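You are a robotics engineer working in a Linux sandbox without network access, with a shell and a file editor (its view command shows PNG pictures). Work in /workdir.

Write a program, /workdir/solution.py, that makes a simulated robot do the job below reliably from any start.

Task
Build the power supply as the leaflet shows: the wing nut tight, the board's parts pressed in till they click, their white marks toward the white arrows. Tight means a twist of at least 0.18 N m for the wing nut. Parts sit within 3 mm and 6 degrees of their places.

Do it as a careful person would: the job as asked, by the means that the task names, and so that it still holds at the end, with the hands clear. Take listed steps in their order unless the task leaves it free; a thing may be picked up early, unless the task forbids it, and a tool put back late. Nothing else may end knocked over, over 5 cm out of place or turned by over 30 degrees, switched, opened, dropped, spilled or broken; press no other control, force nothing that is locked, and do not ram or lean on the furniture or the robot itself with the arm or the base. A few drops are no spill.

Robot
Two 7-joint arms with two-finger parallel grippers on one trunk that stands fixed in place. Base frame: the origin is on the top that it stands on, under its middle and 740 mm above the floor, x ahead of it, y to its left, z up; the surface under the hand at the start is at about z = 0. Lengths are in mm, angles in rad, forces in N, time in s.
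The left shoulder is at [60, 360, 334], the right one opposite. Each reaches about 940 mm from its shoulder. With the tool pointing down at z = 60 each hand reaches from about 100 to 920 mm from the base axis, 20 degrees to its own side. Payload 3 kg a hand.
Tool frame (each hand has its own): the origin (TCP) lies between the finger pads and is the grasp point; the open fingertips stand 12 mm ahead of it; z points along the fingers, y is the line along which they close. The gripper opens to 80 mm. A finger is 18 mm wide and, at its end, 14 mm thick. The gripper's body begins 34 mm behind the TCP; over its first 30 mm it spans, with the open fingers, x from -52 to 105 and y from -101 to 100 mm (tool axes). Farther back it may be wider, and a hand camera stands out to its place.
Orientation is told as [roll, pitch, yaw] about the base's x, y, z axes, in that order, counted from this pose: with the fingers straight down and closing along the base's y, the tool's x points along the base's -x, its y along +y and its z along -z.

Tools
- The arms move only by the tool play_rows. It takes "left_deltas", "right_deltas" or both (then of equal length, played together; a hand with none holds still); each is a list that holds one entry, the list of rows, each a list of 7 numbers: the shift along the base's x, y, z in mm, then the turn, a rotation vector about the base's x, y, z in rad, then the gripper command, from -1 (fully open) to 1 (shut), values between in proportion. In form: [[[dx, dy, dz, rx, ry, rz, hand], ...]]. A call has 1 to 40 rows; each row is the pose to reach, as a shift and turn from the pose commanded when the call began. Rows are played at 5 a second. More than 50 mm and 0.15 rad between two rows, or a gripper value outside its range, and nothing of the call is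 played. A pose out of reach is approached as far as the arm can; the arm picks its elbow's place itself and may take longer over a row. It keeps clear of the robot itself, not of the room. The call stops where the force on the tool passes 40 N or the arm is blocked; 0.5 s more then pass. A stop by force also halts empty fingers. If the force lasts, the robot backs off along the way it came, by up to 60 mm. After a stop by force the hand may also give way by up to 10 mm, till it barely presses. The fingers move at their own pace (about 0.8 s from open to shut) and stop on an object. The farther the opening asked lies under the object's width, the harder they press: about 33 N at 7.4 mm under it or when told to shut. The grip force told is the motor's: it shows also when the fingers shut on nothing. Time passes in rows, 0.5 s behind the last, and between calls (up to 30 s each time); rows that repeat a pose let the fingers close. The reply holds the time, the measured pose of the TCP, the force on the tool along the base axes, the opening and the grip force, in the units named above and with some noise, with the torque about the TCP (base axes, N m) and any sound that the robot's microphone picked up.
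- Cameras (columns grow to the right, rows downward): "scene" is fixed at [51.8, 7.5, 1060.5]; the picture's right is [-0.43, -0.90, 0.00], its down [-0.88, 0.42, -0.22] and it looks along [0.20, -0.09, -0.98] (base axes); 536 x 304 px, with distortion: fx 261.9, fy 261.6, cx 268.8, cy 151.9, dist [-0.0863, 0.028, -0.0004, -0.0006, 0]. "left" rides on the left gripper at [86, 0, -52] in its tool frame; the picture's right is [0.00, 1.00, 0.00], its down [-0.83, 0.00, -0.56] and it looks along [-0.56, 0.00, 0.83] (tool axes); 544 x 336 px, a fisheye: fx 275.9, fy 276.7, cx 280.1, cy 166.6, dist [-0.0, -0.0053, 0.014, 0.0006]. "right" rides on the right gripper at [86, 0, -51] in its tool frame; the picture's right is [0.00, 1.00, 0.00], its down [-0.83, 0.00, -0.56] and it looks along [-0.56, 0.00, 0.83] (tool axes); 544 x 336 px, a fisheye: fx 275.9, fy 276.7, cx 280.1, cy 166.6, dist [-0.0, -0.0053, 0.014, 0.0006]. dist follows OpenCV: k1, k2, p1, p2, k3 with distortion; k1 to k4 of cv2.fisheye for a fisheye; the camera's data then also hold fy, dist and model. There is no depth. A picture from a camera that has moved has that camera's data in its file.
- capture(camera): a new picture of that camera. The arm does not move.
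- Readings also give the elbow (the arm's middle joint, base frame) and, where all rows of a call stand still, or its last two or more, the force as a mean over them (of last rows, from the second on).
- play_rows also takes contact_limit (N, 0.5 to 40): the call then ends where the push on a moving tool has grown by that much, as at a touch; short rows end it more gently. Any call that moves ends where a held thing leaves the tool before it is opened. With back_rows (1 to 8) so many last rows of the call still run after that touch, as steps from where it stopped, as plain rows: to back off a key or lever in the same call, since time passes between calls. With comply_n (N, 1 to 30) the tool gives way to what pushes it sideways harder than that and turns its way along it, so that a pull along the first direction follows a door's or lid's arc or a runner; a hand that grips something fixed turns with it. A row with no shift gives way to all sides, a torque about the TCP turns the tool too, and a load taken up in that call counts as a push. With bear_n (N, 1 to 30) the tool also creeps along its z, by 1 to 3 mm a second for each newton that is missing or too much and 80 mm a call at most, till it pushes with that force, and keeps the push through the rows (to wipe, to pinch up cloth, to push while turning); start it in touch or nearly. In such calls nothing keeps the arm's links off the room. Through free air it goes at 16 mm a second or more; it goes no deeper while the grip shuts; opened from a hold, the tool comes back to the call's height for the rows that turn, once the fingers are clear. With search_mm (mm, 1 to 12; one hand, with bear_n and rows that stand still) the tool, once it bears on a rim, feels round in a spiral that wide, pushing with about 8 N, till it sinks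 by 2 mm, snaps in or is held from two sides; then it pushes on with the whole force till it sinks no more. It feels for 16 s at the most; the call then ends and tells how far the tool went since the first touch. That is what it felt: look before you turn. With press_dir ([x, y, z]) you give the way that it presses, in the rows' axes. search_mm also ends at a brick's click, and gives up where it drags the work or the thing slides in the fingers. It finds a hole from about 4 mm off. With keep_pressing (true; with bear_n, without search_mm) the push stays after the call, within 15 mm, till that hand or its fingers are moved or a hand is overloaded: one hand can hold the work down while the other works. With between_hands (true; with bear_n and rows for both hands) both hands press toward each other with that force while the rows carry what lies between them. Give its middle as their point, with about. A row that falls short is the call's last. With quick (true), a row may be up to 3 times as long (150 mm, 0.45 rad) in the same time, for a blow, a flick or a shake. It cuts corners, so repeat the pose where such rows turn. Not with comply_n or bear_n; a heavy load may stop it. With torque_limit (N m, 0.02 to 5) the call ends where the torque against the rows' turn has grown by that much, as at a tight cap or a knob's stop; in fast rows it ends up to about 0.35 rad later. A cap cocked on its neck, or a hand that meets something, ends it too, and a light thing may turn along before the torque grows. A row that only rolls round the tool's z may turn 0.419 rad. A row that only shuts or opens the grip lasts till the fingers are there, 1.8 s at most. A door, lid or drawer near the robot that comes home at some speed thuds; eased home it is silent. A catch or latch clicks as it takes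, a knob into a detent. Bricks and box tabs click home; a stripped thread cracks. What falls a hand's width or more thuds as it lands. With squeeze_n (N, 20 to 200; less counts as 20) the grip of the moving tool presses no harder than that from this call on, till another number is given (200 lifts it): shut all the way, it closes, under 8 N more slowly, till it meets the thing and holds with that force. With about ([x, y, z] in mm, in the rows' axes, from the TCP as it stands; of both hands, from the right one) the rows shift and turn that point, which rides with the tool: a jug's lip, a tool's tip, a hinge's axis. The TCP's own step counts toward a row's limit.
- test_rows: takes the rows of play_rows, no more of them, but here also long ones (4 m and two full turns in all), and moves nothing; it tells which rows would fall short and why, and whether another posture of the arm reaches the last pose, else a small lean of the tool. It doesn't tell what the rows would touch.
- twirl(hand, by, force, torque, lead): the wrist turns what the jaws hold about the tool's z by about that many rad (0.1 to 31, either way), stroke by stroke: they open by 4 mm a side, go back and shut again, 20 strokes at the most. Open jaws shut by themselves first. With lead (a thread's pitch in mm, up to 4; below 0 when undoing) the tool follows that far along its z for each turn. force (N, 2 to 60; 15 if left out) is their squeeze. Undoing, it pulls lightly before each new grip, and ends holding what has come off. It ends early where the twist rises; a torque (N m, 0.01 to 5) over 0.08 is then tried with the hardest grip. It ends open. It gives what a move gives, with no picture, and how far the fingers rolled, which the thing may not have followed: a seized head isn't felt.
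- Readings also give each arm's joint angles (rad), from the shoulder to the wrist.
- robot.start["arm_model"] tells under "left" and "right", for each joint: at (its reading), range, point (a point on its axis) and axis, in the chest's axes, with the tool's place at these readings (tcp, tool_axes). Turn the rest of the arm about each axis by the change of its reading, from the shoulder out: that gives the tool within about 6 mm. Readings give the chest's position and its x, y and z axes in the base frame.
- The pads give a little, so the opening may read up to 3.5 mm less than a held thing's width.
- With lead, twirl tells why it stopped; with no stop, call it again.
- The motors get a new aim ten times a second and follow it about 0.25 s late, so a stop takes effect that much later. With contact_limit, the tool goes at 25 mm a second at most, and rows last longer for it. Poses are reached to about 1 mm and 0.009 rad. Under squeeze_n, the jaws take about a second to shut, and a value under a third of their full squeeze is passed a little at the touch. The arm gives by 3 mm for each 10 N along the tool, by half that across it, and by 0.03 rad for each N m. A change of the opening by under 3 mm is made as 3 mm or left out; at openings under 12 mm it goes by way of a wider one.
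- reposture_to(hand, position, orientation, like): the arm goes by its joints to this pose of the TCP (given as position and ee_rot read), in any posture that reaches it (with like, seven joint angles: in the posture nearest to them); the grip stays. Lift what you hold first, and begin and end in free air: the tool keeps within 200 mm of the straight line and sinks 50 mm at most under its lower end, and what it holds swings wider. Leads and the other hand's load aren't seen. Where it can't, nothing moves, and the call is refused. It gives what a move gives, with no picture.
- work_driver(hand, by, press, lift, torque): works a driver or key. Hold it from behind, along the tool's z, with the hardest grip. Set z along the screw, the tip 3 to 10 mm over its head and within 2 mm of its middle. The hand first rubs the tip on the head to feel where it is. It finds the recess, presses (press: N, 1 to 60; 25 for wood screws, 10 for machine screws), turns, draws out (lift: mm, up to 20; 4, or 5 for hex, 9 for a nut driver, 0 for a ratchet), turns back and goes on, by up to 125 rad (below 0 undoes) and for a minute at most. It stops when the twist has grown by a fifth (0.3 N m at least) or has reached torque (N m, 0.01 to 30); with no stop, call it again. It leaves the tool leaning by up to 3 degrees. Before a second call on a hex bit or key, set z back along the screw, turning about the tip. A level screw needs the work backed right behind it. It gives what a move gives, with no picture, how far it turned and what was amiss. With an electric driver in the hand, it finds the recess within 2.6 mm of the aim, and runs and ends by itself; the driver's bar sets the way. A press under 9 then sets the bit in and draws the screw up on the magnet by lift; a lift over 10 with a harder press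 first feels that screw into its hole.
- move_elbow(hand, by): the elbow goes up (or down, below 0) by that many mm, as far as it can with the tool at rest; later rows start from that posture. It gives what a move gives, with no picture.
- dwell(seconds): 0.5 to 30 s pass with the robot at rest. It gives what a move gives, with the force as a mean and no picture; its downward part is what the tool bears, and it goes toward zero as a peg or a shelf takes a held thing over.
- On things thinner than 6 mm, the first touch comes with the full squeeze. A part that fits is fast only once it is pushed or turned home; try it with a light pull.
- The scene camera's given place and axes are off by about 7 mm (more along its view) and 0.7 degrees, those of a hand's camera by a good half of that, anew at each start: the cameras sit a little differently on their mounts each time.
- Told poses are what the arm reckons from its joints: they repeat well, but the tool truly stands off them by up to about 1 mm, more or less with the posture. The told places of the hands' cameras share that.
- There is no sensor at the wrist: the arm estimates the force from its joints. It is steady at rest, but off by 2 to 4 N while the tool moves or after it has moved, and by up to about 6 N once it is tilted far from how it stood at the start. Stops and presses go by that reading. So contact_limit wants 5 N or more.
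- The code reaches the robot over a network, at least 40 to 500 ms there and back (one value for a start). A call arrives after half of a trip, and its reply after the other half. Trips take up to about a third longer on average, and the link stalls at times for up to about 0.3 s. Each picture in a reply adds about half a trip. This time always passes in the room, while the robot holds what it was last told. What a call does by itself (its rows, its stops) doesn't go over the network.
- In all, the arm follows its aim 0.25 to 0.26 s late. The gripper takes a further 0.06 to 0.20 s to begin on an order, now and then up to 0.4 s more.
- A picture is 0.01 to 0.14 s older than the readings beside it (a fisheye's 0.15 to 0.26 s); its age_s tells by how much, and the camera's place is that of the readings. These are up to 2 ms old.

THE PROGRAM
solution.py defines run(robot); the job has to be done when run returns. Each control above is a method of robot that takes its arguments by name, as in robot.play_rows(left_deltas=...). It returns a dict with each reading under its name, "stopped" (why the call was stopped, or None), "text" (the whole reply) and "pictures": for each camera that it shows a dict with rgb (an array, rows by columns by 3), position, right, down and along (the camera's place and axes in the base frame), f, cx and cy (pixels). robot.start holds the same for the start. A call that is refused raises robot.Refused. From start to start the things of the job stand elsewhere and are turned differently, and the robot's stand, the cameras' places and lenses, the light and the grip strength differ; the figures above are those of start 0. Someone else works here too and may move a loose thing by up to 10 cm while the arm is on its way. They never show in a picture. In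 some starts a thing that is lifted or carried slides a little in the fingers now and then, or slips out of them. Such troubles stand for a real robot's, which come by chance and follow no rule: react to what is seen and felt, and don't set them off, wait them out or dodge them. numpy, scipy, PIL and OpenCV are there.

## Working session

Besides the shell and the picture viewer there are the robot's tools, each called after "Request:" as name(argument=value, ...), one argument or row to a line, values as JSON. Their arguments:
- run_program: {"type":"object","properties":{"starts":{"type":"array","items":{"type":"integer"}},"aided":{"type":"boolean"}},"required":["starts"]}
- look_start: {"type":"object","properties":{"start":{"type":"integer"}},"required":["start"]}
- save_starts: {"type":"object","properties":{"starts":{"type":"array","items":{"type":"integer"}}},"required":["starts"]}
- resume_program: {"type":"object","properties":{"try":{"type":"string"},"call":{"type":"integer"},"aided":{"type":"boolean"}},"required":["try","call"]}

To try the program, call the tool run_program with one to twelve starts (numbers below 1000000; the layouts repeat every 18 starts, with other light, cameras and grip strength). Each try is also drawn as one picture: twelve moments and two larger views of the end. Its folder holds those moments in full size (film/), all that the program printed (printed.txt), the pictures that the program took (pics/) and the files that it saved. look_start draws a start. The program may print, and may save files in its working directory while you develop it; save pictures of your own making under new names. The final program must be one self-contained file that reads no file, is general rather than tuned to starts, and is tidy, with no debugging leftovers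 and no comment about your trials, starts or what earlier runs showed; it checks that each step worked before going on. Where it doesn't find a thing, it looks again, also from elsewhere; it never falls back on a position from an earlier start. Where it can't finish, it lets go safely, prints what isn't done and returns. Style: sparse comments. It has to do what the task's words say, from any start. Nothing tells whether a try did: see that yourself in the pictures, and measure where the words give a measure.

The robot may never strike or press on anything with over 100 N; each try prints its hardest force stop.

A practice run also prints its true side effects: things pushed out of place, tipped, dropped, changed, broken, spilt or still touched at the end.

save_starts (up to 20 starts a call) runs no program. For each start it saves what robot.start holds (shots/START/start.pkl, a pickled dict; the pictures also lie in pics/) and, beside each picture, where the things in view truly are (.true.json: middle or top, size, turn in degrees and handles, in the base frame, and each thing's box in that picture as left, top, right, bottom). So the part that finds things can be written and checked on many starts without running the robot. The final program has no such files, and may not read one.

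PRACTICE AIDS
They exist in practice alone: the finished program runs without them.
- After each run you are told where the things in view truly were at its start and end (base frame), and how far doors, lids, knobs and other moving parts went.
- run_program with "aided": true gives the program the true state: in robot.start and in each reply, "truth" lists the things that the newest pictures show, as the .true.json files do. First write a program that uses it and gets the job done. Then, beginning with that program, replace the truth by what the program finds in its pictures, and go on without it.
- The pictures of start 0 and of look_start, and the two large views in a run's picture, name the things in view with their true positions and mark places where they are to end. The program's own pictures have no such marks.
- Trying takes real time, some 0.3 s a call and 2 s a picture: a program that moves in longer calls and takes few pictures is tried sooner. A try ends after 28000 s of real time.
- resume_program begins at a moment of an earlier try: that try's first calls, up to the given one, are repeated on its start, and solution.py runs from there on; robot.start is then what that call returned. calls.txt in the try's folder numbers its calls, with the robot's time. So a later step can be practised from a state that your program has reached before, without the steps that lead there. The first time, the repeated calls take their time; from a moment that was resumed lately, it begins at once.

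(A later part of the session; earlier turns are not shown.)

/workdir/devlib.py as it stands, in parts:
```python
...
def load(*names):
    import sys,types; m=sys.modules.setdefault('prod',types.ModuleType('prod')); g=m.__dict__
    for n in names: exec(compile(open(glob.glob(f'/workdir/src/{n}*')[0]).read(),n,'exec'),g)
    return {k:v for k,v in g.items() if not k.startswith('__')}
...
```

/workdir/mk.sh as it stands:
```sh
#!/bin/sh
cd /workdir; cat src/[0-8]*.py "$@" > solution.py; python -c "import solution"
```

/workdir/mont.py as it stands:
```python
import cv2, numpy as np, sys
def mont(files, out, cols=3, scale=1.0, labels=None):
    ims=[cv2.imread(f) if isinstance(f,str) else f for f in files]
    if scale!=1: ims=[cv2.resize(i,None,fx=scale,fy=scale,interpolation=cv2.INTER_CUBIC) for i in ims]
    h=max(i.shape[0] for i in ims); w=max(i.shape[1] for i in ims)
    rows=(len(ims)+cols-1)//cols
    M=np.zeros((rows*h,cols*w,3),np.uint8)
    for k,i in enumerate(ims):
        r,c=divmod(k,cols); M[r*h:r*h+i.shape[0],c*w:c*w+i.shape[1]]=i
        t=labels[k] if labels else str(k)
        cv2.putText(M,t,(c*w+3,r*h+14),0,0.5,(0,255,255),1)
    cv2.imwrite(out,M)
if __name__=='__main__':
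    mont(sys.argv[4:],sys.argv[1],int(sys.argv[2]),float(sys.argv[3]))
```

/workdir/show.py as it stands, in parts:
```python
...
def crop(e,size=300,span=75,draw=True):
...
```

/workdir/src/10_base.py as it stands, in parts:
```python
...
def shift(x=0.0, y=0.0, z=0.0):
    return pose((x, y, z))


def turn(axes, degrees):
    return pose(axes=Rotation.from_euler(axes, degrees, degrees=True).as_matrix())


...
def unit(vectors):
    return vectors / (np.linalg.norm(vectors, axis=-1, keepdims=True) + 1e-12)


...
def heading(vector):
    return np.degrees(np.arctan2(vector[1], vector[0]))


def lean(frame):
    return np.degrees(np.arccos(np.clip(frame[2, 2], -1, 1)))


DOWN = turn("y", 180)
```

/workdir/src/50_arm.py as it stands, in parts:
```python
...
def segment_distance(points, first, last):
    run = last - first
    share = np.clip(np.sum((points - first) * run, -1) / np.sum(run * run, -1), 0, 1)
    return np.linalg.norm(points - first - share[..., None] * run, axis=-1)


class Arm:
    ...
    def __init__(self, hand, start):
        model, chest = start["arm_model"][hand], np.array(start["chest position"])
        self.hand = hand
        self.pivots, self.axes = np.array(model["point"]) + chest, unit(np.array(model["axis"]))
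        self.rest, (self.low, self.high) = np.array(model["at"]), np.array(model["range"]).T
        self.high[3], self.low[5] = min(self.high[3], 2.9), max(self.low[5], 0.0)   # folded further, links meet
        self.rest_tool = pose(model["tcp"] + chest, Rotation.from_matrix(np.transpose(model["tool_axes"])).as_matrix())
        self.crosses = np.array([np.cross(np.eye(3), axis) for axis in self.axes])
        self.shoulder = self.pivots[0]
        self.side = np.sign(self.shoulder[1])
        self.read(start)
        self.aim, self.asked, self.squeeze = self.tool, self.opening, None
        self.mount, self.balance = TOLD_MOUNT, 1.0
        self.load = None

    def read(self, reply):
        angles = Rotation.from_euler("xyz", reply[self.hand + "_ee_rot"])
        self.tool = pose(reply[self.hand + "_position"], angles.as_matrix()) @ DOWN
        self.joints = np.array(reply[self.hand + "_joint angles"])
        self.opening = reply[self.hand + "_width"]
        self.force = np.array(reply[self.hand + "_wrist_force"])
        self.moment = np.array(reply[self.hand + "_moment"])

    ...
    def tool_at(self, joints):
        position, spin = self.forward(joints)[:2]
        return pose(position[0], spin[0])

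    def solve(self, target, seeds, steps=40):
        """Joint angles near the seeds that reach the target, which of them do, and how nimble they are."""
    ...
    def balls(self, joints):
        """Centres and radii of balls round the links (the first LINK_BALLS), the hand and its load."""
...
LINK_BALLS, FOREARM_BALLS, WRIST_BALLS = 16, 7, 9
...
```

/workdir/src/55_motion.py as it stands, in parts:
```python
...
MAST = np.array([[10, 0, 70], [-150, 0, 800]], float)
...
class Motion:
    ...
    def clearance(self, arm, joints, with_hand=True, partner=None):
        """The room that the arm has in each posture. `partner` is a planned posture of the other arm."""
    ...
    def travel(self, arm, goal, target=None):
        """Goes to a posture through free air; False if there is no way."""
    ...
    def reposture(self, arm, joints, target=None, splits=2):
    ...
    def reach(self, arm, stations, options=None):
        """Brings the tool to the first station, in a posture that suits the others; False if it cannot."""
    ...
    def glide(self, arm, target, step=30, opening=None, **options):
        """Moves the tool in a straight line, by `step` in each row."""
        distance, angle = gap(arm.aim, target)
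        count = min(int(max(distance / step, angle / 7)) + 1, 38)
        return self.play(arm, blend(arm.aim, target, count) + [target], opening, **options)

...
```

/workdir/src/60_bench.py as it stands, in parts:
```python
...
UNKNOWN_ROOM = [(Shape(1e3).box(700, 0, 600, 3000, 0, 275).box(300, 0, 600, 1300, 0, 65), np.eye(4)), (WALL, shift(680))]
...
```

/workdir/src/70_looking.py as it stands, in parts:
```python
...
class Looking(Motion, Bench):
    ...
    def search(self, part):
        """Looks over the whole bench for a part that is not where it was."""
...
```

```bash
cd /workdir && cat > tmp/near.py <<'E'
import sys,re; sys.path.insert(0,'/workdir')
from devlib import *
S=pickle.load(open('shots/0/start.pkl','rb'))
print(S['arm_model']['right']['range'])
class R: start=S
class M(Motion):
    def bulk(s): return []
m=M(R); l,r=m.arms
l.joints=np.array([1.3,-0.3,0,2.2,0,1.2,0]); print(l.tool_at(l.joints)[:3,3])
rng=np.random.default_rng(0)
for lo6,hi4 in ((0,2.9),(-0.55,2.9),(-0.55,3.05)):
  r.low[5]=lo6; r.high[3]=hi4
  for tilt in (0,15):
    print('low6',lo6,'hi4',hi4,'tilt',tilt)
    for rad in (130,160,190,220,250,280,310):
        out=[]
        for yaw in (0,90,180,270):
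            best=(-1,None)
            T=shift(60+rad,-360,10)@turn('y',tilt)@turn('z',yaw)@DOWN
            seeds=rng.uniform(r.low,r.high,(400,7)); seeds[:,3]=2.6
            q,g,n=r.solve(T,seeds,60); q=q[g]; n=n[g]
            if len(q):
                room=m.clearance(r,q,False); sl=np.minimum(q-r.low,r.high-q).min(1)
                sc=np.minimum(sl,room/100); k=sc.argmax(); out.append(f"{yaw}:s{sl[k]:.2f} r{room[k]:.0f} n{n[k]:.2f}"+(str(q[k].round(1)) if yaw==90 else ''))
        print(' ',rad,' | '.join(out))
E
python tmp/near.py
```

```text
[[-2.86234, 2.86234], [-1.72788, 1.72788], [-2.86234, 2.86234], [0.10472, 3.03687], [-2.86234, 2.86234], [-0.57596, 3.12414], [-3.64774, 2.07694]]
[186.31 -94.97 411.01]
low6 0 hi4 2.9 tilt 0
  130 
  160 
  190 
  220 
  250 0:s0.08 r18 n0.10 | 90:s0.08 r23 n0.10[ 0.6  0.4 -0.2  2.8  1.9  0.1 -3.1] | 180:s0.08 r19 n0.10 | 270:s0.08 r21 n0.10
  280 0:s0.11 r17 n0.10 | 90:s0.11 r61 n0.11[-0.8  0.4  0.4  2.8 -1.7  0.1 -0.3] | 180:s0.11 r61 n0.10 | 270:s0.11 r18 n0.10
  310 0:s0.16 r75 n0.17 | 90:s0.16 r75 n0.18[-1.1  0.5  0.8  2.7 -1.6  0.4 -0.4] | 180:s0.16 r75 n0.17 | 270:s0.08 r33 n0.09
low6 0 hi4 2.9 tilt 15
  130 
  160 
  190 
  220 
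  250 0:s0.09 r55 n0.36 | 90:s0.09 r55 n0.36[ 1.4 -1.1 -2.   2.8 -1.6  1.2 -0.6] | 180:s0.09 r55 n0.36 | 270:s0.09 r-5 n0.39
  280 0:s0.17 r79 n0.43 | 90:s0.17 r79 n0.42[ 1.4 -1.3 -1.9  2.7 -1.6  1.3 -0.6] | 180:s0.17 r79 n0.42 | 270:s0.09 r11 n0.18
  310 0:s0.26 r103 n0.45 | 90:s0.26 r103 n0.45[ 1.5 -1.4 -1.9  2.6 -1.6  1.4 -0.6] | 180:s0.26 r103 n0.45 | 270:s0.16 r18 n0.21
low6 -0.55 hi4 2.9 tilt 0
  130 
  160 
  190 0:s0.10 r59 n0.15 | 90:s0.09 r59 n0.15[-0.3  0.4  0.   2.8 -2.6  0.   0.8] | 180:s0.11 r59 n0.16 | 270:s0.10 r59 n0.15
  220 0:s0.17 r82 n0.14 | 90:s0.18 r86 n0.15[-0.1  0.4 -0.1  2.7 -2.7 -0.1  0.9] | 180:s0.19 r86 n0.15 | 270:s0.18 r86 n0.15
  250 0:s0.21 r87 n0.10 | 90:s0.26 r114 n0.14[-0.   0.4 -0.2  2.6 -2.5 -0.1  0.8] | 180:s0.23 r92 n0.12 | 270:s0.24 r114 n0.12
  280 0:s0.33 r114 n0.16 | 90:s0.33 r122 n0.14[ 0.1  0.5 -0.3  2.6 -2.4 -0.2  0.7] | 180:s0.33 r122 n0.14 | 270:s0.35 r114 n0.15
  310 0:s0.25 r130 n0.11 | 90:s0.30 r112 n0.19[ 0.2  0.5 -0.3  2.4 -2.5 -0.3  0.9] | 180:s0.30 r111 n0.17 | 270:s0.30 r112 n0.18
low6 -0.55 hi4 2.9 tilt 15
  130 0:s0.12 r46 n0.20 | 90:s0.12 r46 n0.21[ 0.1  0.5 -0.2  2.8 -2.7 -0.2  1. ] | 180:s0.07 r46 n0.23 | 270:s0.12 r46 n0.21
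  160 0:s0.17 r76 n0.18 | 90:s0.16 r76 n0.17[ 0.3  0.5 -0.5  2.7 -2.4 -0.3  0.7] | 180:s0.19 r76 n0.21 | 270:s0.19 r76 n0.21
  190 0:s0.20 r106 n0.21 | 90:s0.22 r97 n0.23[ 0.3  0.5 -0.4  2.6 -2.6 -0.3  0.9] | 180:s0.22 r106 n0.23 | 270:s0.22 r106 n0.23
  220 0:s0.10 r124 n0.25 | 90:s0.15 r89 n0.26[ 0.3  0.6 -0.4  2.5 -2.6 -0.4  0.9] | 180:s0.16 r98 n0.28 | 270:s0.16 r124 n0.28
  250 0:s0.09 r124 n0.31 | 90:s0.09 r55 n0.36[ 1.4 -1.1 -2.   2.8 -1.6  1.2 -0.6] | 180:s0.10 r124 n0.32 | 270:s0.08 r87 n0.30
  280 0:s0.17 r79 n0.42 | 90:s0.17 r79 n0.42[ 1.4 -1.3 -1.9  2.7 -1.6  1.3 -0.6] | 180:s0.17 r79 n0.42 | 270:s0.09 r9 n0.18
  310 0:s0.26 r103 n0.45 | 90:s0.26 r103 n0.45[ 1.5 -1.4 -1.9  2.6 -1.6  1.4 -0.6] | 180:s0.26 r103 n0.45 | 270:s0.16 r16 n0.21
low6 -0.55 hi4 3.05 tilt 0
  130 0:s0.07 r0 n0.19 | 90:s0.07 r0 n0.19[-0.4  0.3  0.2  3.  -2.8  0.1  0.9] | 180:s0.07 r0 n0.19 | 270:s0.07 r0 n0.19
  160 0:s0.15 r30 n0.16 | 90:s0.16 r30 n0.16[-0.4  0.3  0.1  2.9 -2.7  0.1  0.8] | 180:s0.16 r30 n0.16 | 270:s0.16 r30 n0.17
  190 0:s0.24 r59 n0.14 | 90:s0.23 r59 n0.14[-0.3  0.3  0.1  2.8 -2.6  0.   0.7] | 180:s0.23 r59 n0.14 | 270:s0.23 r59 n0.14
  220 0:s0.29 r69 n0.11 | 90:s0.25 r76 n0.10[-0.3  0.4  0.   2.8 -2.3  0.   0.4] | 180:s0.32 r79 n0.13 | 270:s0.31 r77 n0.13
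  250 0:s0.35 r84 n0.09 | 90:s0.38 r113 n0.11[-0.   0.4 -0.2  2.7 -2.4 -0.1  0.6] | 180:s0.39 r93 n0.12 | 270:s0.39 r114 n0.13
  280 0:s0.35 r90 n0.04 | 90:s0.37 r115 n0.08[ 0.1  0.4 -0.4  2.6 -2.1 -0.2  0.4] | 180:s0.37 r98 n0.06 | 270:s0.37 r99 n0.06
  310 0:s0.31 r75 n0.17 | 90:s0.31 r75 n0.19[ 2.  -0.5 -2.3  2.7 -1.6  0.4 -0.4] | 180:s0.31 r75 n0.17 | 270:s0.29 r33 n0.09
low6 -0.55 hi4 3.05 tilt 15
  130 0:s0.25 r46 n0.17 | 90:s0.21 r46 n0.19[ 0.1  0.5 -0.3  2.8 -2.7 -0.2  0.9] | 180:s0.24 r46 n0.16 | 270:s0.25 r46 n0.18
  160 0:s0.27 r76 n0.15 | 90:s0.28 r76 n0.17[ 0.3  0.5 -0.5  2.7 -2.4 -0.3  0.7] | 180:s0.29 r76 n0.19 | 270:s0.29 r76 n0.19
  190 0:s0.21 r106 n0.22 | 90:s0.16 r72 n0.18[-2.7 -0.6  2.5  2.7 -2.2 -0.4  0.5] | 180:s0.20 r106 n0.20 | 270:s0.22 r106 n0.23
  220 0:s0.16 r124 n0.28 | 90:s0.16 r32 n0.30[ 1.4 -1.  -2.   2.9 -1.6  1.1 -0.6] | 180:s0.16 r32 n0.30 | 270:s0.15 r92 n0.27
  250 0:s0.24 r55 n0.35 | 90:s0.24 r55 n0.37[ 1.4 -1.2 -2.   2.8 -1.6  1.2 -0.6] | 180:s0.24 r55 n0.36 | 270:s0.15 r21 n0.14
  280 0:s0.32 r79 n0.42 | 90:s0.32 r79 n0.42[-1.7  1.3  1.2  2.7 -1.6  1.3 -0.6] | 180:s0.32 r79 n0.42 | 270:s0.23 r23 n0.17
  310 0:s0.41 r103 n0.45 | 90:s0.41 r103 n0.45[-1.6  1.3  1.2  2.6 -1.5  1.3 -0.6] | 180:s0.41 r103 n0.45 | 270:s0.30 r33 n0.21
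```

```bash
cd /workdir && cat > tmp/probe.py <<'E'
import traceback
class P(Motion):
    def bulk(s): return UNKNOWN_ROOM
    parts=[];leaflet=holder=None
def run(robot):
    c=P(robot); l,r=c.arms
    def go(a,q):
        q=np.array(q,float); ok=c.reposture(a,q,None,0)
        return ok
    try:
        for a in c.arms: c.glide(a, shift(z=max(0, 350 - a.tool[2, 3])) @ a.aim)
        print(c.travel(l,np.array([-1.3,-0.3,0,2.2,0,1.2,0])), l.tool[:3,3].round())
        print(c.travel(r,np.array([0,-0.6,0,2.0,0,0.6,-0.8])), r.tool[:3,3].round())
        for q7 in (-0.8,0,0.8,1.6,-1.6,-2.4,-3.2):
            go(r,[0,-0.6,0,2.0,0,0.5,r.joints[6]]); go(r,[0,-0.6,0,2.0,0,0.5,q7]); out=[]
            for q6 in (0.2,0.05,-0.1,-0.2,-0.3,-0.45):
                ok=go(r,[0,-0.6,0,2.0,0,q6,q7]); out.append((q6,ok,round(r.joints[5],2)))
                if not ok: break
            print('q7',q7,out)
        go(r,[0,-0.6,0,2.0,0,0.5,r.joints[6]]); go(r,[0,-0.6,0,2.0,0,0.5,0.8])
        for q5 in (-0.9,-1.8,-2.6): go(r,[0,-0.3,0,2.2,q5,0.4,0.8])
        for q4 in (2.5,2.7,2.78,2.84,2.9,2.96):
            ok=go(r,[0,-0.3,0,q4,-2.6,0.15,0.8]); print('q4',q4,ok,r.joints,r.tool[:3,3].round())
        T=r.aim
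        for d in (20,40,60,80,100):
            c.glide(r,shift(-d,0,0)@T); print(d,c.reply['stopped'],r.joints,r.tool[:3,3].round(),[x for x in c.reply['text'].splitlines() if not x.startswith(('left','right','time','chest','truth'))])
        print(robot.test_rows(right_deltas=[[[-100,0,0,0,0,0,-1]]])['text'][:600])
        c.glide(r,T)
        for q5 in (-1.8,-0.9): go(r,[0,-0.3,0,2.2,q5,0.4,0.8])
        print(c.travel(r,np.array([1.3,-0.3,0,2.2,0,1.2,0])), r.tool[:3,3].round())
        for yaw in (0,90,-90):
          for x,y in ((300,-360),(60,-120),(240,-200)):
            T=shift(x,y,130)@turn('z',yaw)@DOWN
            ok=c.reach(l,[T]); u=unit(np.array([60-x,-360-y,0]))
            if not ok: print('no reach',yaw,x,y); continue
            txt=robot.test_rows(left_deltas=[[[*(u*d).tolist(),0,0,0,0,-1][:2]+[-110,0,0,0,-1] for d in range(0,200,10)]])['text']
            print(yaw,x,y,l.joints,txt[:330].replace('\n',' / '))
    except Exception: print(traceback.format_exc())
E
./mk.sh tmp/probe.py
```

```text
(no output)
```

Request:
run_program(
  starts=[0],
  aided=true,
)

```text
start 0: the program ran to its end; ended at 146 s after 85 calls; force stops 0; side effects: none; picture: runs/015_start0/film.png
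truly, at the start (base frame, mm): transformer seat middle [231.0, 24.0, 8.0], turned 139.0 degrees; toroid transformer middle [536.0, 197.0, 14.0], turned 49.0 degrees; clamp disc middle [346.0, 183.0, 8.0], turned -91.0 degrees; wing nut middle [184.0, 117.0, 7.0], turned -140.0 degrees; can capacitor middle [512.0, -295.0, 13.0], turned -115.0 degrees; can capacitor middle [538.0, -52.0, 13.0], turned 71.0 degrees; regulator card middle [417.0, -403.0, 35.0], turned -90.0 degrees; heat sink middle [320.0, -553.0, 11.0], turned -148.0 degrees; cartridge fuse middle [486.0, -549.0, 5.0], turned -155.0 degrees; plug-in relay middle [264.0, -340.0, 14.0], turned 25.0 degrees; pointer knob middle [462.0, -286.0, 10.0], turned -93.0 degrees; terminal plug middle [552.0, -516.0, 8.0], turned -17.0 degrees; power supply leaflet middle [671.0, -143.0, 133.0], turned -88.0 degrees; parts holder middle [420.0, -431.0, 11.0], turned -90.0 degrees; power supply chassis middle [385.0, -80.0, 30.0], turned -90.0 degrees
truly, at the end (base frame, mm): transformer seat middle [231.0, 24.0, 8.0], turned 139.0 degrees; toroid transformer middle [536.0, 197.0, 14.0], turned 49.0 degrees; clamp disc middle [346.0, 183.0, 8.0], turned -91.0 degrees; wing nut middle [184.0, 117.0, 7.0], turned -140.0 degrees; can capacitor middle [512.0, -295.0, 13.0], turned -115.0 degrees; can capacitor middle [538.0, -52.0, 13.0], turned 71.0 degrees; regulator card middle [417.0, -403.0, 35.0], turned -90.0 degrees; heat sink middle [320.0, -553.0, 11.0], turned -148.0 degrees; plug-in relay middle [264.0, -340.0, 14.0], turned 25.0 degrees; pointer knob middle [462.0, -286.0, 10.0], turned -93.0 degrees; terminal plug middle [552.0, -516.0, 8.0], turned -17.0 degrees
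True [187. 814. 411.]
True [ 539. -360.  782.]
q7 -0.8 [(0.2, True, 0.21), (0.05, True, 0.05), (-0.1, True, -0.1), (-0.2, True, -0.2), (-0.3, True, -0.29), (-0.45, True, -0.45)]
q7 0 [(0.2, True, 0.2), (0.05, True, 0.05), (-0.1, True, -0.09), (-0.2, True, -0.19), (-0.3, True, -0.3), (-0.45, True, -0.44)]
q7 0.8 [(0.2, True, 0.21), (0.05, True, 0.05), (-0.1, True, -0.1), (-0.2, True, -0.2), (-0.3, True, -0.3), (-0.45, True, -0.45)]
q7 1.6 [(0.2, True, 0.2), (0.05, True, 0.06), (-0.1, True, -0.1), (-0.2, True, -0.2), (-0.3, True, -0.3), (-0.45, True, -0.45)]
q7 -1.6 [(0.2, True, 0.21), (0.05, True, 0.05), (-0.1, True, -0.1), (-0.2, True, -0.19), (-0.3, True, -0.3), (-0.45, True, -0.44)]
q7 -2.4 [(0.2, True, 0.2), (0.05, True, 0.06), (-0.1, True, -0.09), (-0.2, True, -0.2), (-0.3, True, -0.3), (-0.45, True, -0.44)]
q7 -3.2 [(0.2, True, 0.21), (0.05, True, 0.05), (-0.1, True, -0.1), (-0.2, True, -0.19), (-0.3, True, -0.3), (-0.45, True, -0.45)]
q4 2.5 True [ 0.04 -0.3  -0.04  2.51 -2.58  0.16  0.78] [ 552. -331.  333.]
q4 2.7 True [ 0.05 -0.3  -0.06  2.71 -2.58  0.16  0.76] [ 477. -331.  239.]
q4 2.78 True [ 0.06 -0.3  -0.07  2.79 -2.58  0.16  0.77] [ 442. -331.  207.]
q4 2.84 True [ 0.06 -0.3  -0.07  2.85 -2.58  0.17  0.77] [ 414. -331.  184.]
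q4 2.9 True [ 0.02 -0.3  -0.03  2.9  -2.6   0.15  0.79] [ 385. -331.  163.]
q4 2.96 True [ 0.01 -0.3  -0.02  2.96 -2.58  0.15  0.77] [ 355. -331.  143.]
20 None [ 0.01 -0.37 -0.02  3.03 -2.58  0.15  0.77] [ 334. -331.  143.] []
40 None [-0.15 -0.41  0.26  3.03 -2.74  0.1   1.07] [ 321. -331.  143.] []
60 None [-0.16 -0.41  0.27  3.03 -2.74  0.1   1.07] [ 321. -331.  143.] []
80 None [-0.16 -0.41  0.27  3.03 -2.74  0.1   1.07] [ 321. -331.  143.] []
100 None [-0.16 -0.41  0.27  3.03 -2.74  0.1   1.07] [ 321. -331.  143.] []
right hand would fall short: row 1 (row 1: the arm would meet the robot's body; short by 100.0 mm and 0.0 rad; no clear posture reaches the last pose from here)
True [186.  95. 411.]
no reach 0 300 -360
no reach 0 60 -120
no reach 0 240 -200
no reach 90 300 -360
no reach 90 60 -120
no reach 90 240 -200
no reach -90 300 -360
no reach -90 60 -120
no reach -90 240 -200
```

```bash
cd /workdir && sed -i 's/        self.high\[3\], self.low\[5\] = min(self.high\[3\], 2.9), max(self.low\[5\], 0.0).*$//' src/50_arm.py && python - <<'E'
import re
s=open('/workdir/src/50_arm.py').read().replace(".T\n\n        self.rest_tool",".T\n        self.rest_tool"); open('/workdir/src/50_arm.py','w').write(s)
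E
cat > tmp/probe.py <<'E'
import traceback,re
class P(Motion):
    def bulk(s): return UNKNOWN_ROOM
    parts=[];leaflet=holder=None
def run(robot):
    c=P(robot); l,r=c.arms
    def go(a,q):
        q=np.array(q,float); ok=c.reposture(a,q,None,0)
        return ok
    def test(a,rows):
        t=robot.test_rows(**{a.hand+'_deltas':[[[*map(float,x),0,0,0,-1] for x in rows]]})['text']
        m=re.search(r'row (\d+): (.*?);',t); return (int(m[1]),m[2][:40]) if m else t[:40]
    try:
        for a in c.arms: c.glide(a, shift(z=max(0, 350 - a.tool[2, 3])) @ a.aim)
        c.travel(l,np.array([-1.3,-0.3,0,2.2,0,1.2,0]))
        c.travel(r,np.array([0,-0.6,0,2.2,0,0.6,-0.8]))
        for q5 in (0,-0.7,-1.4,-2.1,-1.4,-.7,0,0.7,1.4,2.1):
          for q6 in (0.3,1.2):
            go(r,[0,-0.8,0,2.5,q5,q6,-0.8]); out=[]
            for q4 in (2.7,2.78,2.84,2.9,2.96):
                if r.tool_at(np.array([0,-0.8,0,q4,q5,q6,-0.8]))[2,3]<130: break
                ok=go(r,[0,-0.8,0,q4,q5,q6,-0.8]); 
                if not ok: break
                out.append(round(r.joints[3],2))
            print('q5',q5,'q6',q6,out,ok,'room',c.clearance(r,np.array([0,-0.8,0,q4,q5,q6,-0.8])).round())
        for tilt in (0,15):
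         for yaw in (0,90,180):
          T=shift(360,-360,125)@turn('y',tilt)@turn('z',yaw)@DOWN
          seeds=np.array([[0,0.3,0,2.6,s*2.6,-0.1,q7] for s in (-1,1) for q7 in (-3,-2,-1,0,1,2)])
          q,g,n=r.solve(T,seeds); q=q[g]; q=q[np.minimum(q-r.low,r.high-q).min(1).argmax()]
          ok=c.travel(r,q,T)
          print('own',tilt,yaw,ok,r.joints,[test(r,[(0,0,dz)]+[(-d,0,dz) for d in range(10,250,10)]) for dz in (-115,-40)],'r=310-10*row')
        print(c.travel(r,np.array([-1.3,-0.3,0,2.2,0,1.2,0])), r.tool[:3,3].round())
        for yaw in (0,90,180):
          for x,y in ((340,-360),(160,-100),(260,-160)):
            T=shift(x,y,130)@turn('z',yaw)@DOWN
            ok=c.reach(l,[T]); u=unit(np.array([60-x,-360-y,0])); r0=np.hypot(60-x,-360-y)
            if not ok: print('no reach',yaw,x,y); continue
            res=[test(l,[u*d+(0,0,dz) for d in range(0,200,10)]) for dz in (-120,-45)]
            print('cross',yaw,x,y,l.joints,[(round(r0+10-10*k[0]),k[1]) if isinstance(k,tuple) else k for k in res])
    except Exception: print(traceback.format_exc())
E
./mk.sh tmp/probe.py; grep -n "self.rest, " -A2 src/50_arm.py
```

```text
25:        self.rest, (self.low, self.high) = np.array(model["at"]), np.array(model["range"]).T
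26-        self.rest_tool = pose(model["tcp"] + chest, Rotation.from_matrix(np.transpose(model["tool_axes"])).as_matrix())
27-        self.crosses = np.array([np.cross(np.eye(3), axis) for axis in self.axes])
```

Request:
run_program(
  starts=[0],
  aided=true,
)

```text
start 0: the program ran to its end; ended at 190 s after 127 calls; force stops 0; side effects: none; picture: runs/016_start0/film.png
truly, at the start (base frame, mm): transformer seat middle [231.0, 24.0, 8.0], turned 139.0 degrees; toroid transformer middle [536.0, 197.0, 14.0], turned 49.0 degrees; clamp disc middle [346.0, 183.0, 8.0], turned -91.0 degrees; wing nut middle [184.0, 117.0, 7.0], turned -140.0 degrees; can capacitor middle [512.0, -295.0, 13.0], turned -115.0 degrees; can capacitor middle [538.0, -52.0, 13.0], turned 71.0 degrees; regulator card middle [417.0, -403.0, 35.0], turned -90.0 degrees; heat sink middle [320.0, -553.0, 11.0], turned -148.0 degrees; cartridge fuse middle [486.0, -549.0, 5.0], turned -155.0 degrees; plug-in relay middle [264.0, -340.0, 14.0], turned 25.0 degrees; pointer knob middle [462.0, -286.0, 10.0], turned -93.0 degrees; terminal plug middle [552.0, -516.0, 8.0], turned -17.0 degrees; power supply leaflet middle [671.0, -143.0, 133.0], turned -88.0 degrees; parts holder middle [420.0, -431.0, 11.0], turned -90.0 degrees; power supply chassis middle [385.0, -80.0, 30.0], turned -90.0 degrees
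truly, at the end (base frame, mm): transformer seat middle [231.0, 24.0, 8.0], turned 139.0 degrees; toroid transformer middle [536.0, 197.0, 14.0], turned 49.0 degrees; clamp disc middle [346.0, 183.0, 8.0], turned -91.0 degrees; wing nut middle [184.0, 117.0, 7.0], turned -140.0 degrees; can capacitor middle [512.0, -295.0, 13.0], turned -115.0 degrees; can capacitor middle [538.0, -52.0, 13.0], turned 71.0 degrees; regulator card middle [417.0, -403.0, 35.0], turned -90.0 degrees; heat sink middle [320.0, -553.0, 11.0], turned -148.0 degrees; plug-in relay middle [264.0, -340.0, 14.0], turned 25.0 degrees; pointer knob middle [462.0, -286.0, 10.0], turned -93.0 degrees; terminal plug middle [552.0, -516.0, 8.0], turned -17.0 degrees; power supply leaflet middle [671.0, -143.0, 133.0], turned -88.0 degrees
q5 0 q6 0.3 [2.7, 2.78, 2.84, 2.9, 2.96] True room [50.]
q5 0 q6 1.2 [2.7, 2.78, 2.84, 2.9, 2.96] True room [6.]
q5 -0.7 q6 0.3 [2.7, 2.78, 2.84, 2.9, 2.96] True room [34.]
q5 -0.7 q6 1.2 [2.7, 2.78, 2.84, 2.9, 2.96] True room [11.]
q5 -1.4 q6 0.3 [2.7, 2.78, 2.84, 2.9, 2.96] True room [13.]
q5 -1.4 q6 1.2 [2.7, 2.78, 2.84, 2.9, 2.96] True room [13.]
q5 -2.1 q6 0.3 [2.7, 2.78, 2.84, 2.9, 2.96] True room [21.]
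q5 -2.1 q6 1.2 [2.7, 2.78, 2.84, 2.9, 2.96] True room [21.]
q5 -1.4 q6 0.3 [2.7, 2.78, 2.84, 2.9, 2.96] True room [13.]
q5 -1.4 q6 1.2 [2.7, 2.78, 2.84, 2.9, 2.96] True room [13.]
q5 -0.7 q6 0.3 [2.7, 2.78, 2.84, 2.9, 2.96] True room [34.]
q5 -0.7 q6 1.2 [2.7, 2.78, 2.84, 2.9, 2.96] True room [11.]
q5 0 q6 0.3 [2.7, 2.78, 2.84, 2.9, 2.96] True room [50.]
q5 0 q6 1.2 [2.7, 2.78, 2.84, 2.9, 2.96] True room [6.]
q5 0.7 q6 0.3 [2.7, 2.78, 2.84, 2.9, 2.96] True room [36.]
q5 0.7 q6 1.2 [2.7, 2.78, 2.84, 2.9, 2.96] True room [12.]
q5 1.4 q6 0.3 [2.7, 2.78, 2.84, 2.9, 2.96] True room [13.]
q5 1.4 q6 1.2 [2.7, 2.78, 2.84, 2.9, 2.96] True room [-3.]
q5 2.1 q6 0.3 [2.71, 2.78, 2.84, 2.9, 2.96] True room [-2.]
q5 2.1 q6 1.2 [2.7, 2.78, 2.84, 2.9, 2.96] True room [21.]
Traceback (most recent call last):
  File "solution.py", line 1944, in run
    q,g,n=r.solve(T,seeds); q=q[g]; q=q[np.minimum(q-r.low,r.high-q).min(1).argmax()]
                                        ~~~~~~~~~~~~~~~~~~~~~~~~~~~~~~~~~~~~~~~~~~^^
ValueError: attempt to get argmax of an empty sequence
```

```bash
cd /workdir && grep -h "refused" runs/00[5-9]*/printed.txt runs/01[0-3]*/printed.txt runs/01[0-3]*/dbg.txt 2>/dev/null | cut -c1-200 | awk '!s[substr($0,50,30)]++' | head -24
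sed -i 's/T=shift(360,-360,125)@turn(.y.,tilt)/T=shift(310,-360,125)@turn("y",tilt)/; s/r=310-10\*row/r=260-10*row/' tmp/probe.py
python - <<'E'
s=open('/workdir/tmp/probe.py').read()
s=s.replace("for q5 in (0,-0.7,-1.4,-2.1,-1.4,-.7,0,0.7,1.4,2.1):","for q5 in ():").replace("q=q[g]; q=q[","q=q[g]\n          if not len(q): print('none',tilt,yaw); continue\n          q=q[")
open('/workdir/tmp/probe.py','w').write(s)
E
./mk.sh tmp/probe.py
```

```text
  . refused it found no way there; nothing moved [ 0.25 -0.06  0.18  2.32  0.07  0.99  0.34] [0.89 0.67 0.48 1.9  0.28 0.8  1.08]
  . refused it found no way there; nothing moved [0.57 0.31 0.33 2.11 0.16 0.9  0.72] [0.89 0.67 0.48 1.9  0.28 0.8  1.08]
  . refused it found no way there; nothing moved [0.72 0.49 0.41 2.   0.21 0.84 0.9 ] [0.89 0.67 0.48 1.9  0.28 0.8  1.08]
  . refused it found no way there; nothing moved [0.81 0.58 0.45 1.95 0.24 0.82 1.  ] [0.89 0.67 0.48 1.9  0.28 0.8  1.08]
  . refused it found no way there; nothing moved [0.85 0.62 0.46 1.92 0.26 0.81 1.04] [0.89 0.67 0.48 1.9  0.28 0.8  1.08]
  . refused it found no way there; nothing moved [0.87 0.65 0.47 1.91 0.26 0.81 1.07] [0.89 0.67 0.48 1.9  0.28 0.8  1.08]
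  . refused it found no way there; nothing moved [ 0.37  0.4   0.85  2.05 -0.25  1.01  1.84] [ 0.33  1.12  1.1   1.87 -0.61  0.89  1.64]
  . refused it found no way there; nothing moved [ 0.39  0.73  0.94  1.96 -0.39  0.94  1.72] [ 0.33  1.12  1.1   1.87 -0.61  0.89  1.64]
  . refused it found no way there; nothing moved [ 0.37  0.91  1.    1.92 -0.48  0.91  1.67] [ 0.33  1.12  1.1   1.87 -0.61  0.89  1.64]
  . refused it found no way there; nothing moved [ 0.39  0.96  1.    1.9  -0.47  0.88  1.61] [ 0.33  1.12  1.1   1.87 -0.61  0.89  1.64]
  . refused it found no way there; nothing moved [-2.7  -0.2  -2.59  1.34  0.7   1.09  1.75] [-2.54 -0.8  -2.36  1.91 -0.07  0.78  1.31]
  . refused it found no way there; nothing moved [-2.61 -0.5  -2.49  1.62  0.32  0.93  1.52] [-2.54 -0.8  -2.36  1.91 -0.07  0.78  1.31]
  . refused it found no way there; nothing moved [-2.56 -0.64 -2.44  1.77  0.14  0.85  1.4 ] [-2.54 -0.8  -2.36  1.91 -0.07  0.78  1.31]
  . refused it found no way there; nothing moved [-2.53 -0.71 -2.42  1.84  0.06  0.81  1.33] [-2.54 -0.8  -2.36  1.91 -0.07  0.78  1.31]
  . refused it found no way there; nothing moved [-2.51 -0.74 -2.42  1.88  0.04  0.79  1.3 ] [-2.54 -0.8  -2.36  1.91 -0.07  0.78  1.31]
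  . refused it found no way there; nothing moved [-2.5  -0.74 -2.42  1.89  0.03  0.78  1.29] [-2.52 -0.77 -2.39  1.89 -0.02  0.78  1.3 ]
  . refused it found no way there; nothing moved [ 0.44 -0.95 -0.98  2.83 -0.87  1.15  0.24] [ 1.06 -1.16 -1.62  2.92 -1.52  1.16  0.82]
  . refused it found no way there; nothing moved [ 0.76 -1.07 -1.31  2.87 -1.22  1.18  0.54] [ 1.06 -1.16 -1.62  2.92 -1.52  1.16  0.82]
  . refused it found no way there; nothing moved [ 0.5  -0.18 -0.04  2.41 -0.    0.99  0.43] [0.92 0.53 0.46 2.1  0.41 0.72 1.01]
  . refused it found no way there; nothing moved [0.72 0.18 0.21 2.25 0.21 0.86 0.72] [0.92 0.53 0.46 2.1  0.41 0.72 1.01]
  . refused it found no way there; nothing moved [0.83 0.36 0.32 2.17 0.31 0.8  0.86] [0.92 0.53 0.46 2.1  0.41 0.72 1.01]
  . refused it found no way there; nothing moved [0.89 0.44 0.38 2.13 0.37 0.76 0.93] [0.92 0.53 0.46 2.1  0.41 0.72 1.01]
  . refused it found no way there; nothing moved [0.92 0.48 0.41 2.12 0.4  0.74 0.97] [0.92 0.53 0.46 2.1  0.41 0.72 1.01]
  . refused it found no way there; nothing moved [0.93 0.5  0.41 2.11 0.41 0.74 0.97] [0.92 0.51 0.43 2.11 0.41 0.73 0.99]
```

Request:
run_program(
  starts=[0],
)

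```text
start 0: the program ran to its end; ended at 105 s after 57 calls; force stops 0; side effects: none; picture: runs/017_start0/film.png
truly, at the start (base frame, mm): transformer seat middle [231.0, 24.0, 8.0], turned 139.0 degrees; toroid transformer middle [536.0, 197.0, 14.0], turned 49.0 degrees; clamp disc middle [346.0, 183.0, 8.0], turned -91.0 degrees; wing nut middle [184.0, 117.0, 7.0], turned -140.0 degrees; can capacitor middle [512.0, -295.0, 13.0], turned -115.0 degrees; can capacitor middle [538.0, -52.0, 13.0], turned 71.0 degrees; regulator card middle [417.0, -403.0, 35.0], turned -90.0 degrees; heat sink middle [320.0, -553.0, 11.0], turned -148.0 degrees; cartridge fuse middle [486.0, -549.0, 5.0], turned -155.0 degrees; plug-in relay middle [264.0, -340.0, 14.0], turned 25.0 degrees; pointer knob middle [462.0, -286.0, 10.0], turned -93.0 degrees; terminal plug middle [552.0, -516.0, 8.0], turned -17.0 degrees; power supply leaflet middle [671.0, -143.0, 133.0], turned -88.0 degrees; parts holder middle [420.0, -431.0, 11.0], turned -90.0 degrees; power supply chassis middle [385.0, -80.0, 30.0], turned -90.0 degrees
truly, at the end (base frame, mm): toroid transformer middle [536.0, 197.0, 14.0], turned 49.0 degrees; wing nut middle [184.0, 117.0, 7.0], turned -140.0 degrees; can capacitor middle [512.0, -295.0, 13.0], turned -115.0 degrees; can capacitor middle [538.0, -52.0, 13.0], turned 71.0 degrees; regulator card middle [417.0, -403.0, 35.0], turned -90.0 degrees; heat sink middle [320.0, -553.0, 11.0], turned -148.0 degrees; cartridge fuse middle [486.0, -549.0, 5.0], turned -155.0 degrees; plug-in relay middle [264.0, -340.0, 14.0], turned 25.0 degrees; pointer knob middle [462.0, -286.0, 10.0], turned -93.0 degrees; terminal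 plug middle [552.0, -516.0, 8.0], turned -17.0 degrees; power supply chassis middle [385.0, -80.0, 30.0], turned -90.0 degrees; parts holder middle [420.0, -431.0, 11.0], turned -90.0 degrees; power supply leaflet middle [671.0, -143.0, 133.0], turned -88.0 degrees
own 0 0 True [-1.28  0.22  1.43  2.68  2.65 -0.48 -2.54] [(6, "the arm would meet the robot's body"), (6, "the arm would meet the robot's body")] r=260-10*row
own 0 90 True [ 1.19  0.16 -1.32  2.67 -2.77 -0.46  1.11] [(6, "the arm would meet the robot's body"), (6, "the arm would meet the robot's body")] r=260-10*row
own 0 180 True [-1.18  0.16  1.3   2.67  2.78 -0.46  0.45] [(11, "the arm would meet the robot's body"), (9, "the arm would meet the robot's body")] r=260-10*row
none 15 0
none 15 90
none 15 180
True [ 186. -815.  411.]
no reach 0 340 -360
cross 0 160 -100 [ 0.78  0.17  0.56  2.5  -0.2   0.51  1.5 ] [(189, "the arm would meet the robot's body"), (189, "the arm would meet the robot's body")]
cross 0 260 -160 [ 0.88  0.35  0.32  2.2  -0.18  0.62  1.32] [(163, "the arm would meet the robot's body"), (173, 'the arm would meet the other arm')]
no reach 90 340 -360
cross 90 160 -100 [ 0.68  0.18  0.64  2.5  -0.23  0.51 -3.2 ] [(199, "the arm would meet the robot's body"), (199, "the arm would meet the robot's body")]
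cross 90 260 -160 [ 0.65  0.39  0.55  2.19 -0.34  0.64 -3.27] [(173, "the arm would meet the robot's body"), (173, 'the arm would meet the other arm')]
no reach 180 340 -360
cross 180 160 -100 [ 0.9   0.16  0.44  2.5  -0.14  0.5  -1.69] [(199, "the arm would meet the robot's body"), (199, "the arm would meet the robot's body")]
cross 180 260 -160 [ 0.92  0.35  0.28  2.2  -0.16  0.62 -1.82] [(173, "the arm would meet the robot's body"), (173, 'the arm would meet the other arm')]
```

```bash
cd /workdir
cat > tmp/ref.py <<'E'
import sys,re; sys.path.insert(0,'/workdir')
from devlib import *
S=pickle.load(open('shots/0/start.pkl','rb'))
class R: start=S
class M(Motion):
    def bulk(s): return []
m=M(R); l,r=m.arms
r.joints=np.array([-1.3,-0.3,0,2.2,0,1.2,0])
def desc(b,tag=''):
    b=np.array(b); T=l.tool_at(b); c,rad,piv=l.balls(b); c=c[0]; piv=piv[0]
    col=r.shoulder; tr=segment_distance(c,col*(1,1,0),col)-rad
    own=segment_distance(c,l.shoulder*(1,1,0),l.shoulder)-rad; own[:FOREARM_BALLS]=999
    mast=segment_distance(c,*MAST)-rad
    print(tag,b,'tcp',T[:3,3].round(0),'lean',round(lean(T@DOWN)),'yaw',round(heading(-T[:,0])),'elbow',piv[3].round(),'wrist',piv[5].round(),'other',tr.argmin(),round(tr.min()),'own',own.argmin(),round(own.min()),'mast',mast.argmin(),round(mast.min()))
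for b in ([0.88,0.66,0.47,1.9,0.27,0.8,1.07],[0.39,1.0,1.02,1.9,-0.5,0.88,1.62],[-2.51,-0.755,-2.41,1.89,0.01,0.78,1.29],[0.925,0.505,0.42,2.11,0.41,0.74,0.98],[0.9,-1.1,-1.45,2.9,-1.35,1.17,0.68],[0.8,0.72,0.46,1.68,-0.59,0.89,1.0],[-2.42,-0.9,-2.45,1.6,-0.74,0.88,1.12]): desc(b,'ref')
for q,xy,yaw,rr in (([0.78,0.17,0.56,2.5,-0.2,0.51,1.5],(160,-100),0,194),([0.68,0.18,0.64,2.5,-0.23,0.51,-3.2],(160,-100),90,204),([0.88,0.35,0.32,2.2,-0.18,0.62,1.32],(260,-160),0,168),([0.65,0.39,0.55,2.19,-0.34,0.64,-3.27],(260,-160),90,178)):
    for z in (10,85):
        p=np.array([60,-360])+unit(np.array(xy)-(60,-360))*rr
        desc(l.solve(shift(*p,z)@turn('z',yaw)@DOWN,np.array(q))[0][0],'lim')
for q,yaw,rr in (([-1.28,0.22,1.43,2.68,2.65,-0.48,-2.54],0,205),([1.19,0.16,-1.32,2.67,-2.77,-0.46,1.11],-90,205),([-1.18,0.16,1.3,2.67,2.78,-0.46,0.45],180,155)):
    desc(l.solve(shift(60+rr,360,10)@turn('z',yaw)@DOWN,np.array(q))[0][0],'own')
desc([-0.16,-0.41,0.27,3.03,-2.74,0.1,1.07],'q4lim')
E
python tmp/ref.py
```

```text
ref [0.88 0.66 0.47 1.9  0.27 0.8  1.07] tcp [ 151. -239.   87.] lean 28 yaw -1 elbow [192. 142. 539.] wrist [ 213. -161.  289.] other 16 94 own 10 389 mast 8 206
ref [ 0.39  1.    1.02  1.9  -0.5   0.88  1.62] tcp [ 145. -229.   85.] lean 27 yaw 2 elbow [301. 185. 468.] wrist [ 241. -150.  272.] other 16 91 own 7 384 mast 28 195
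ref [-2.51 -0.76 -2.41  1.89  0.01  0.78  1.29] tcp [ 159. -247.  100.] lean 29 yaw 3 elbow [238. 161. 522.] wrist [ 232. -157.  292.] other 32 99 own 10 396 mast 28 215
ref [0.93 0.51 0.42 2.11 0.41 0.74 0.98] tcp [ 132. -188.   93.] lean 28 yaw 0 elbow [165. 165. 574.] wrist [ 186. -115.  299.] other 16 103 own 10 350 mast 28 161
ref [ 0.9  -1.1  -1.45  2.9  -1.35  1.17  0.68] tcp [355. 433. 135.] lean 2 yaw 2 elbow [-48. 628. 486.] wrist [287. 480. 345.] other 0 723 own 8 131 mast 0 365
ref [ 0.8   0.72  0.46  1.68 -0.59  0.89  1.  ] tcp [ 325. -259.  112.] lean 9 yaw -32 elbow [218. 145. 523.] wrist [ 295. -184.  322.] other 17 185 own 7 415 mast 3 227
ref [-2.42 -0.9  -2.45  1.6  -0.74  0.88  1.12] tcp [ 254. -306.   87.] lean 2 yaw -33 elbow [241. 131. 481.] wrist [ 259. -213.  292.] other 17 119 own 7 423 mast 8 236
lim [ 0.95  0.67  0.42  2.16 -0.64  0.44  1.89] tcp [ 130. -179.   10.] lean 0 yaw 0 elbow [180. 133. 536.] wrist [157. -95. 217.] other 17 93 own 7 337 mast 9 78
lim [ 0.9   0.47  0.51  2.22 -0.45  0.54  1.75] tcp [ 130. -179.   85.] lean 0 yaw 0 elbow [158. 172. 582.] wrist [146. -92. 292.] other 16 93 own 7 329 mast 9 84
lim [ 0.9   0.66  0.45  2.18 -0.69  0.44 -2.8 ] tcp [ 133. -170.   10.] lean 0 yaw 90 elbow [188. 139. 538.] wrist [163. -87. 217.] other 32 105 own 7 331 mast 9 78
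lim [ 0.82  0.47  0.57  2.25 -0.5   0.54 -2.93] tcp [ 133. -170.   85.] lean 0 yaw 90 elbow [167. 179. 584.] wrist [152. -83. 292.] other 32 105 own 7 322 mast 9 83
lim [ 1.1   0.75  0.27  1.92 -0.37  0.52  1.62] tcp [ 179. -241.   10.] lean 0 yaw 0 elbow [165. 106. 511.] wrist [ 183. -153.  217.] other 17 97 own 7 384 mast 8 142
lim [ 1.07  0.58  0.31  1.97 -0.29  0.63  1.56] tcp [ 179. -241.   85.] lean 0 yaw 0 elbow [153. 138. 555.] wrist [ 178. -153.  292.] other 16 97 own 7 377 mast 8 146
lim [ 0.92  0.78  0.43  1.92 -0.58  0.56 -2.97] tcp [ 186. -234.   10.] lean 0 yaw 90 elbow [200. 120. 505.] wrist [ 201. -147.  217.] other 28 106 own 7 379 mast 9 148
lim [ 0.87  0.62  0.5   1.98 -0.47  0.66 -3.04] tcp [ 186. -234.   85.] lean 0 yaw 90 elbow [186. 150. 550.] wrist [ 194. -146.  292.] other 28 106 own 7 372 mast 9 158
own [ 0.41  0.35 -0.09  2.82  2.35  0.04 -2.02] tcp [265. 360.  10.] lean 0 yaw 0 elbow [232. 293. 603.] wrist [304. 281. 217.] other 12 582 own 32 96 mast 12 304
own [-0.43  0.35  0.1   2.83 -2.34  0.05  0.43] tcp [265. 360.  10.] lean 0 yaw -90 elbow [231. 429. 603.] wrist [302. 440. 217.] other 0 673 own 17 94 mast 0 337
own [ 0.39  0.33 -0.13  2.9   2.7   0.1   0.71] tcp [215. 360.  10.] lean 0 yaw -180 elbow [230. 300. 606.] wrist [282. 302. 217.] other 12 580 own 30 90 mast 12 301
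q4lim [-0.16 -0.41  0.27  3.03 -2.74  0.1   1.07] tcp [322. 331. 143.] lean 35 yaw -99 elbow [ 11. 330. 655.] wrist [272. 338. 362.] other 12 618 own 15 86 mast 3 244
```

```bash
cd /workdir && python - <<'E'
import sys; sys.path.insert(0,'/workdir')
from show import *
ims=[];lab=[]
for run in ('014_start5','014_start12'):
    L=pickle.load(open(f'runs/{run}/log.pkl','rb'))
    I=[i for i,e in enumerate(L) if 'sink' in e['tag']]
    for i in I:
        t=[x for x in L[i]['truth'] or [] if 'sink' in x['name']]
        print(run,i,L[i]['tag'],L[i]['hand'],t and (t[0]['centre'],t[0]['yaw'],t[0]['tilt']))
    for k in (0,1,3,7,8,-1):
        i=I[k]; e=L[i]; e['balance']=e['balance']*1.5
        ims.append(crop(e,320,55,False)); lab.append(f"{run[9:]} {i} {e['tag']}")
mont(ims,'tmp/a.png',4,labels=lab)
print(t)
E
```

```text
014_start5 130 inspect sink right ([467.0, -228.0, 11.0], 105.0, 90)
014_start5 131 inspect sink right ([467.0, -228.0, 11.0], 105.0, 90)
014_start5 132 pick sink right ([467.0, -228.0, 11.0], 105.0, 90)
014_start5 133 pick sink right ([467.0, -228.0, 11.0], 105.0, 90)
014_start5 134 pick sink right ([467.0, -228.0, 11.0], 105.0, 90)
014_start5 135 pick sink right ([460.0, -230.0, 94.0], 105.0, 90)
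014_start5 136 handover sink right ([390.0, 0.0, 260.0], -180.0, 58)
014_start5 137 handover sink left ([390.0, 0.0, 260.0], 180.0, 58)
014_start5 138 handover sink left ([390.0, 0.0, 260.0], 180.0, 58)
014_start5 139 handover sink left ([390.0, 0.0, 260.0], 180.0, 58)
014_start5 140 handover sink left ([391.0, 0.0, 260.0], 180.0, 58)
014_start5 141 fit sink left ([421.0, -153.0, 100.0], -89.0, 0)
014_start5 142 fit sink left ([421.0, -154.0, 55.0], -90.0, 0)
014_start5 143 fit sink left ([421.0, -153.0, 33.0], -90.0, 0)
014_start5 144 fit sink left ([421.0, -154.0, 31.0], -90.0, 0)
014_start5 145 fit sink left ([421.0, -154.0, 31.0], -90.0, 0)
014_start12 164 inspect sink right ([207.0, -125.0, 11.0], -81.0, 90)
014_start12 165 pick sink left ([207.0, -125.0, 11.0], -81.0, 90)
014_start12 166 pick sink left ([207.0, -125.0, 11.0], -81.0, 90)
014_start12 167 pick sink left ([207.0, -125.0, 11.0], -81.0, 90)
014_start12 168 pick sink left ([199.0, -126.0, 93.0], -82.0, 90)
014_start12 169 handover sink left ([390.0, 0.0, 260.0], -180.0, 122)
014_start12 170 handover sink right ([390.0, 0.0, 259.0], -180.0, 122)
014_start12 171 handover sink right ([390.0, 0.0, 259.0], -180.0, 122)
014_start12 172 handover sink right ([390.0, 0.0, 259.0], -180.0, 122)
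014_start12 173 handover sink right ([390.0, 1.0, 260.0], -180.0, 122)
014_start12 174 fit sink right ([372.0, -106.0, 98.0], 90.0, 178)
014_start12 175 fit sink right ([371.0, -103.0, 56.0], 90.0, 180)
014_start12 176 fit sink right ([371.0, -104.0, 47.0], 90.0, 179)
014_start12 177 fit sink right ([371.0, -104.0, 31.0], 90.0, 180)
014_start12 178 fit sink right ([371.0, -104.0, 31.0], 90.0, 180)
[{'name': 'heat sink', 'centre': [371.0, -104.0, 31.0], 'size': [30.0, 21.0, 30.0], 'yaw': 90.0, 'tilt': 180, 'foot_top_z': [16.0, 46.0]}]
```

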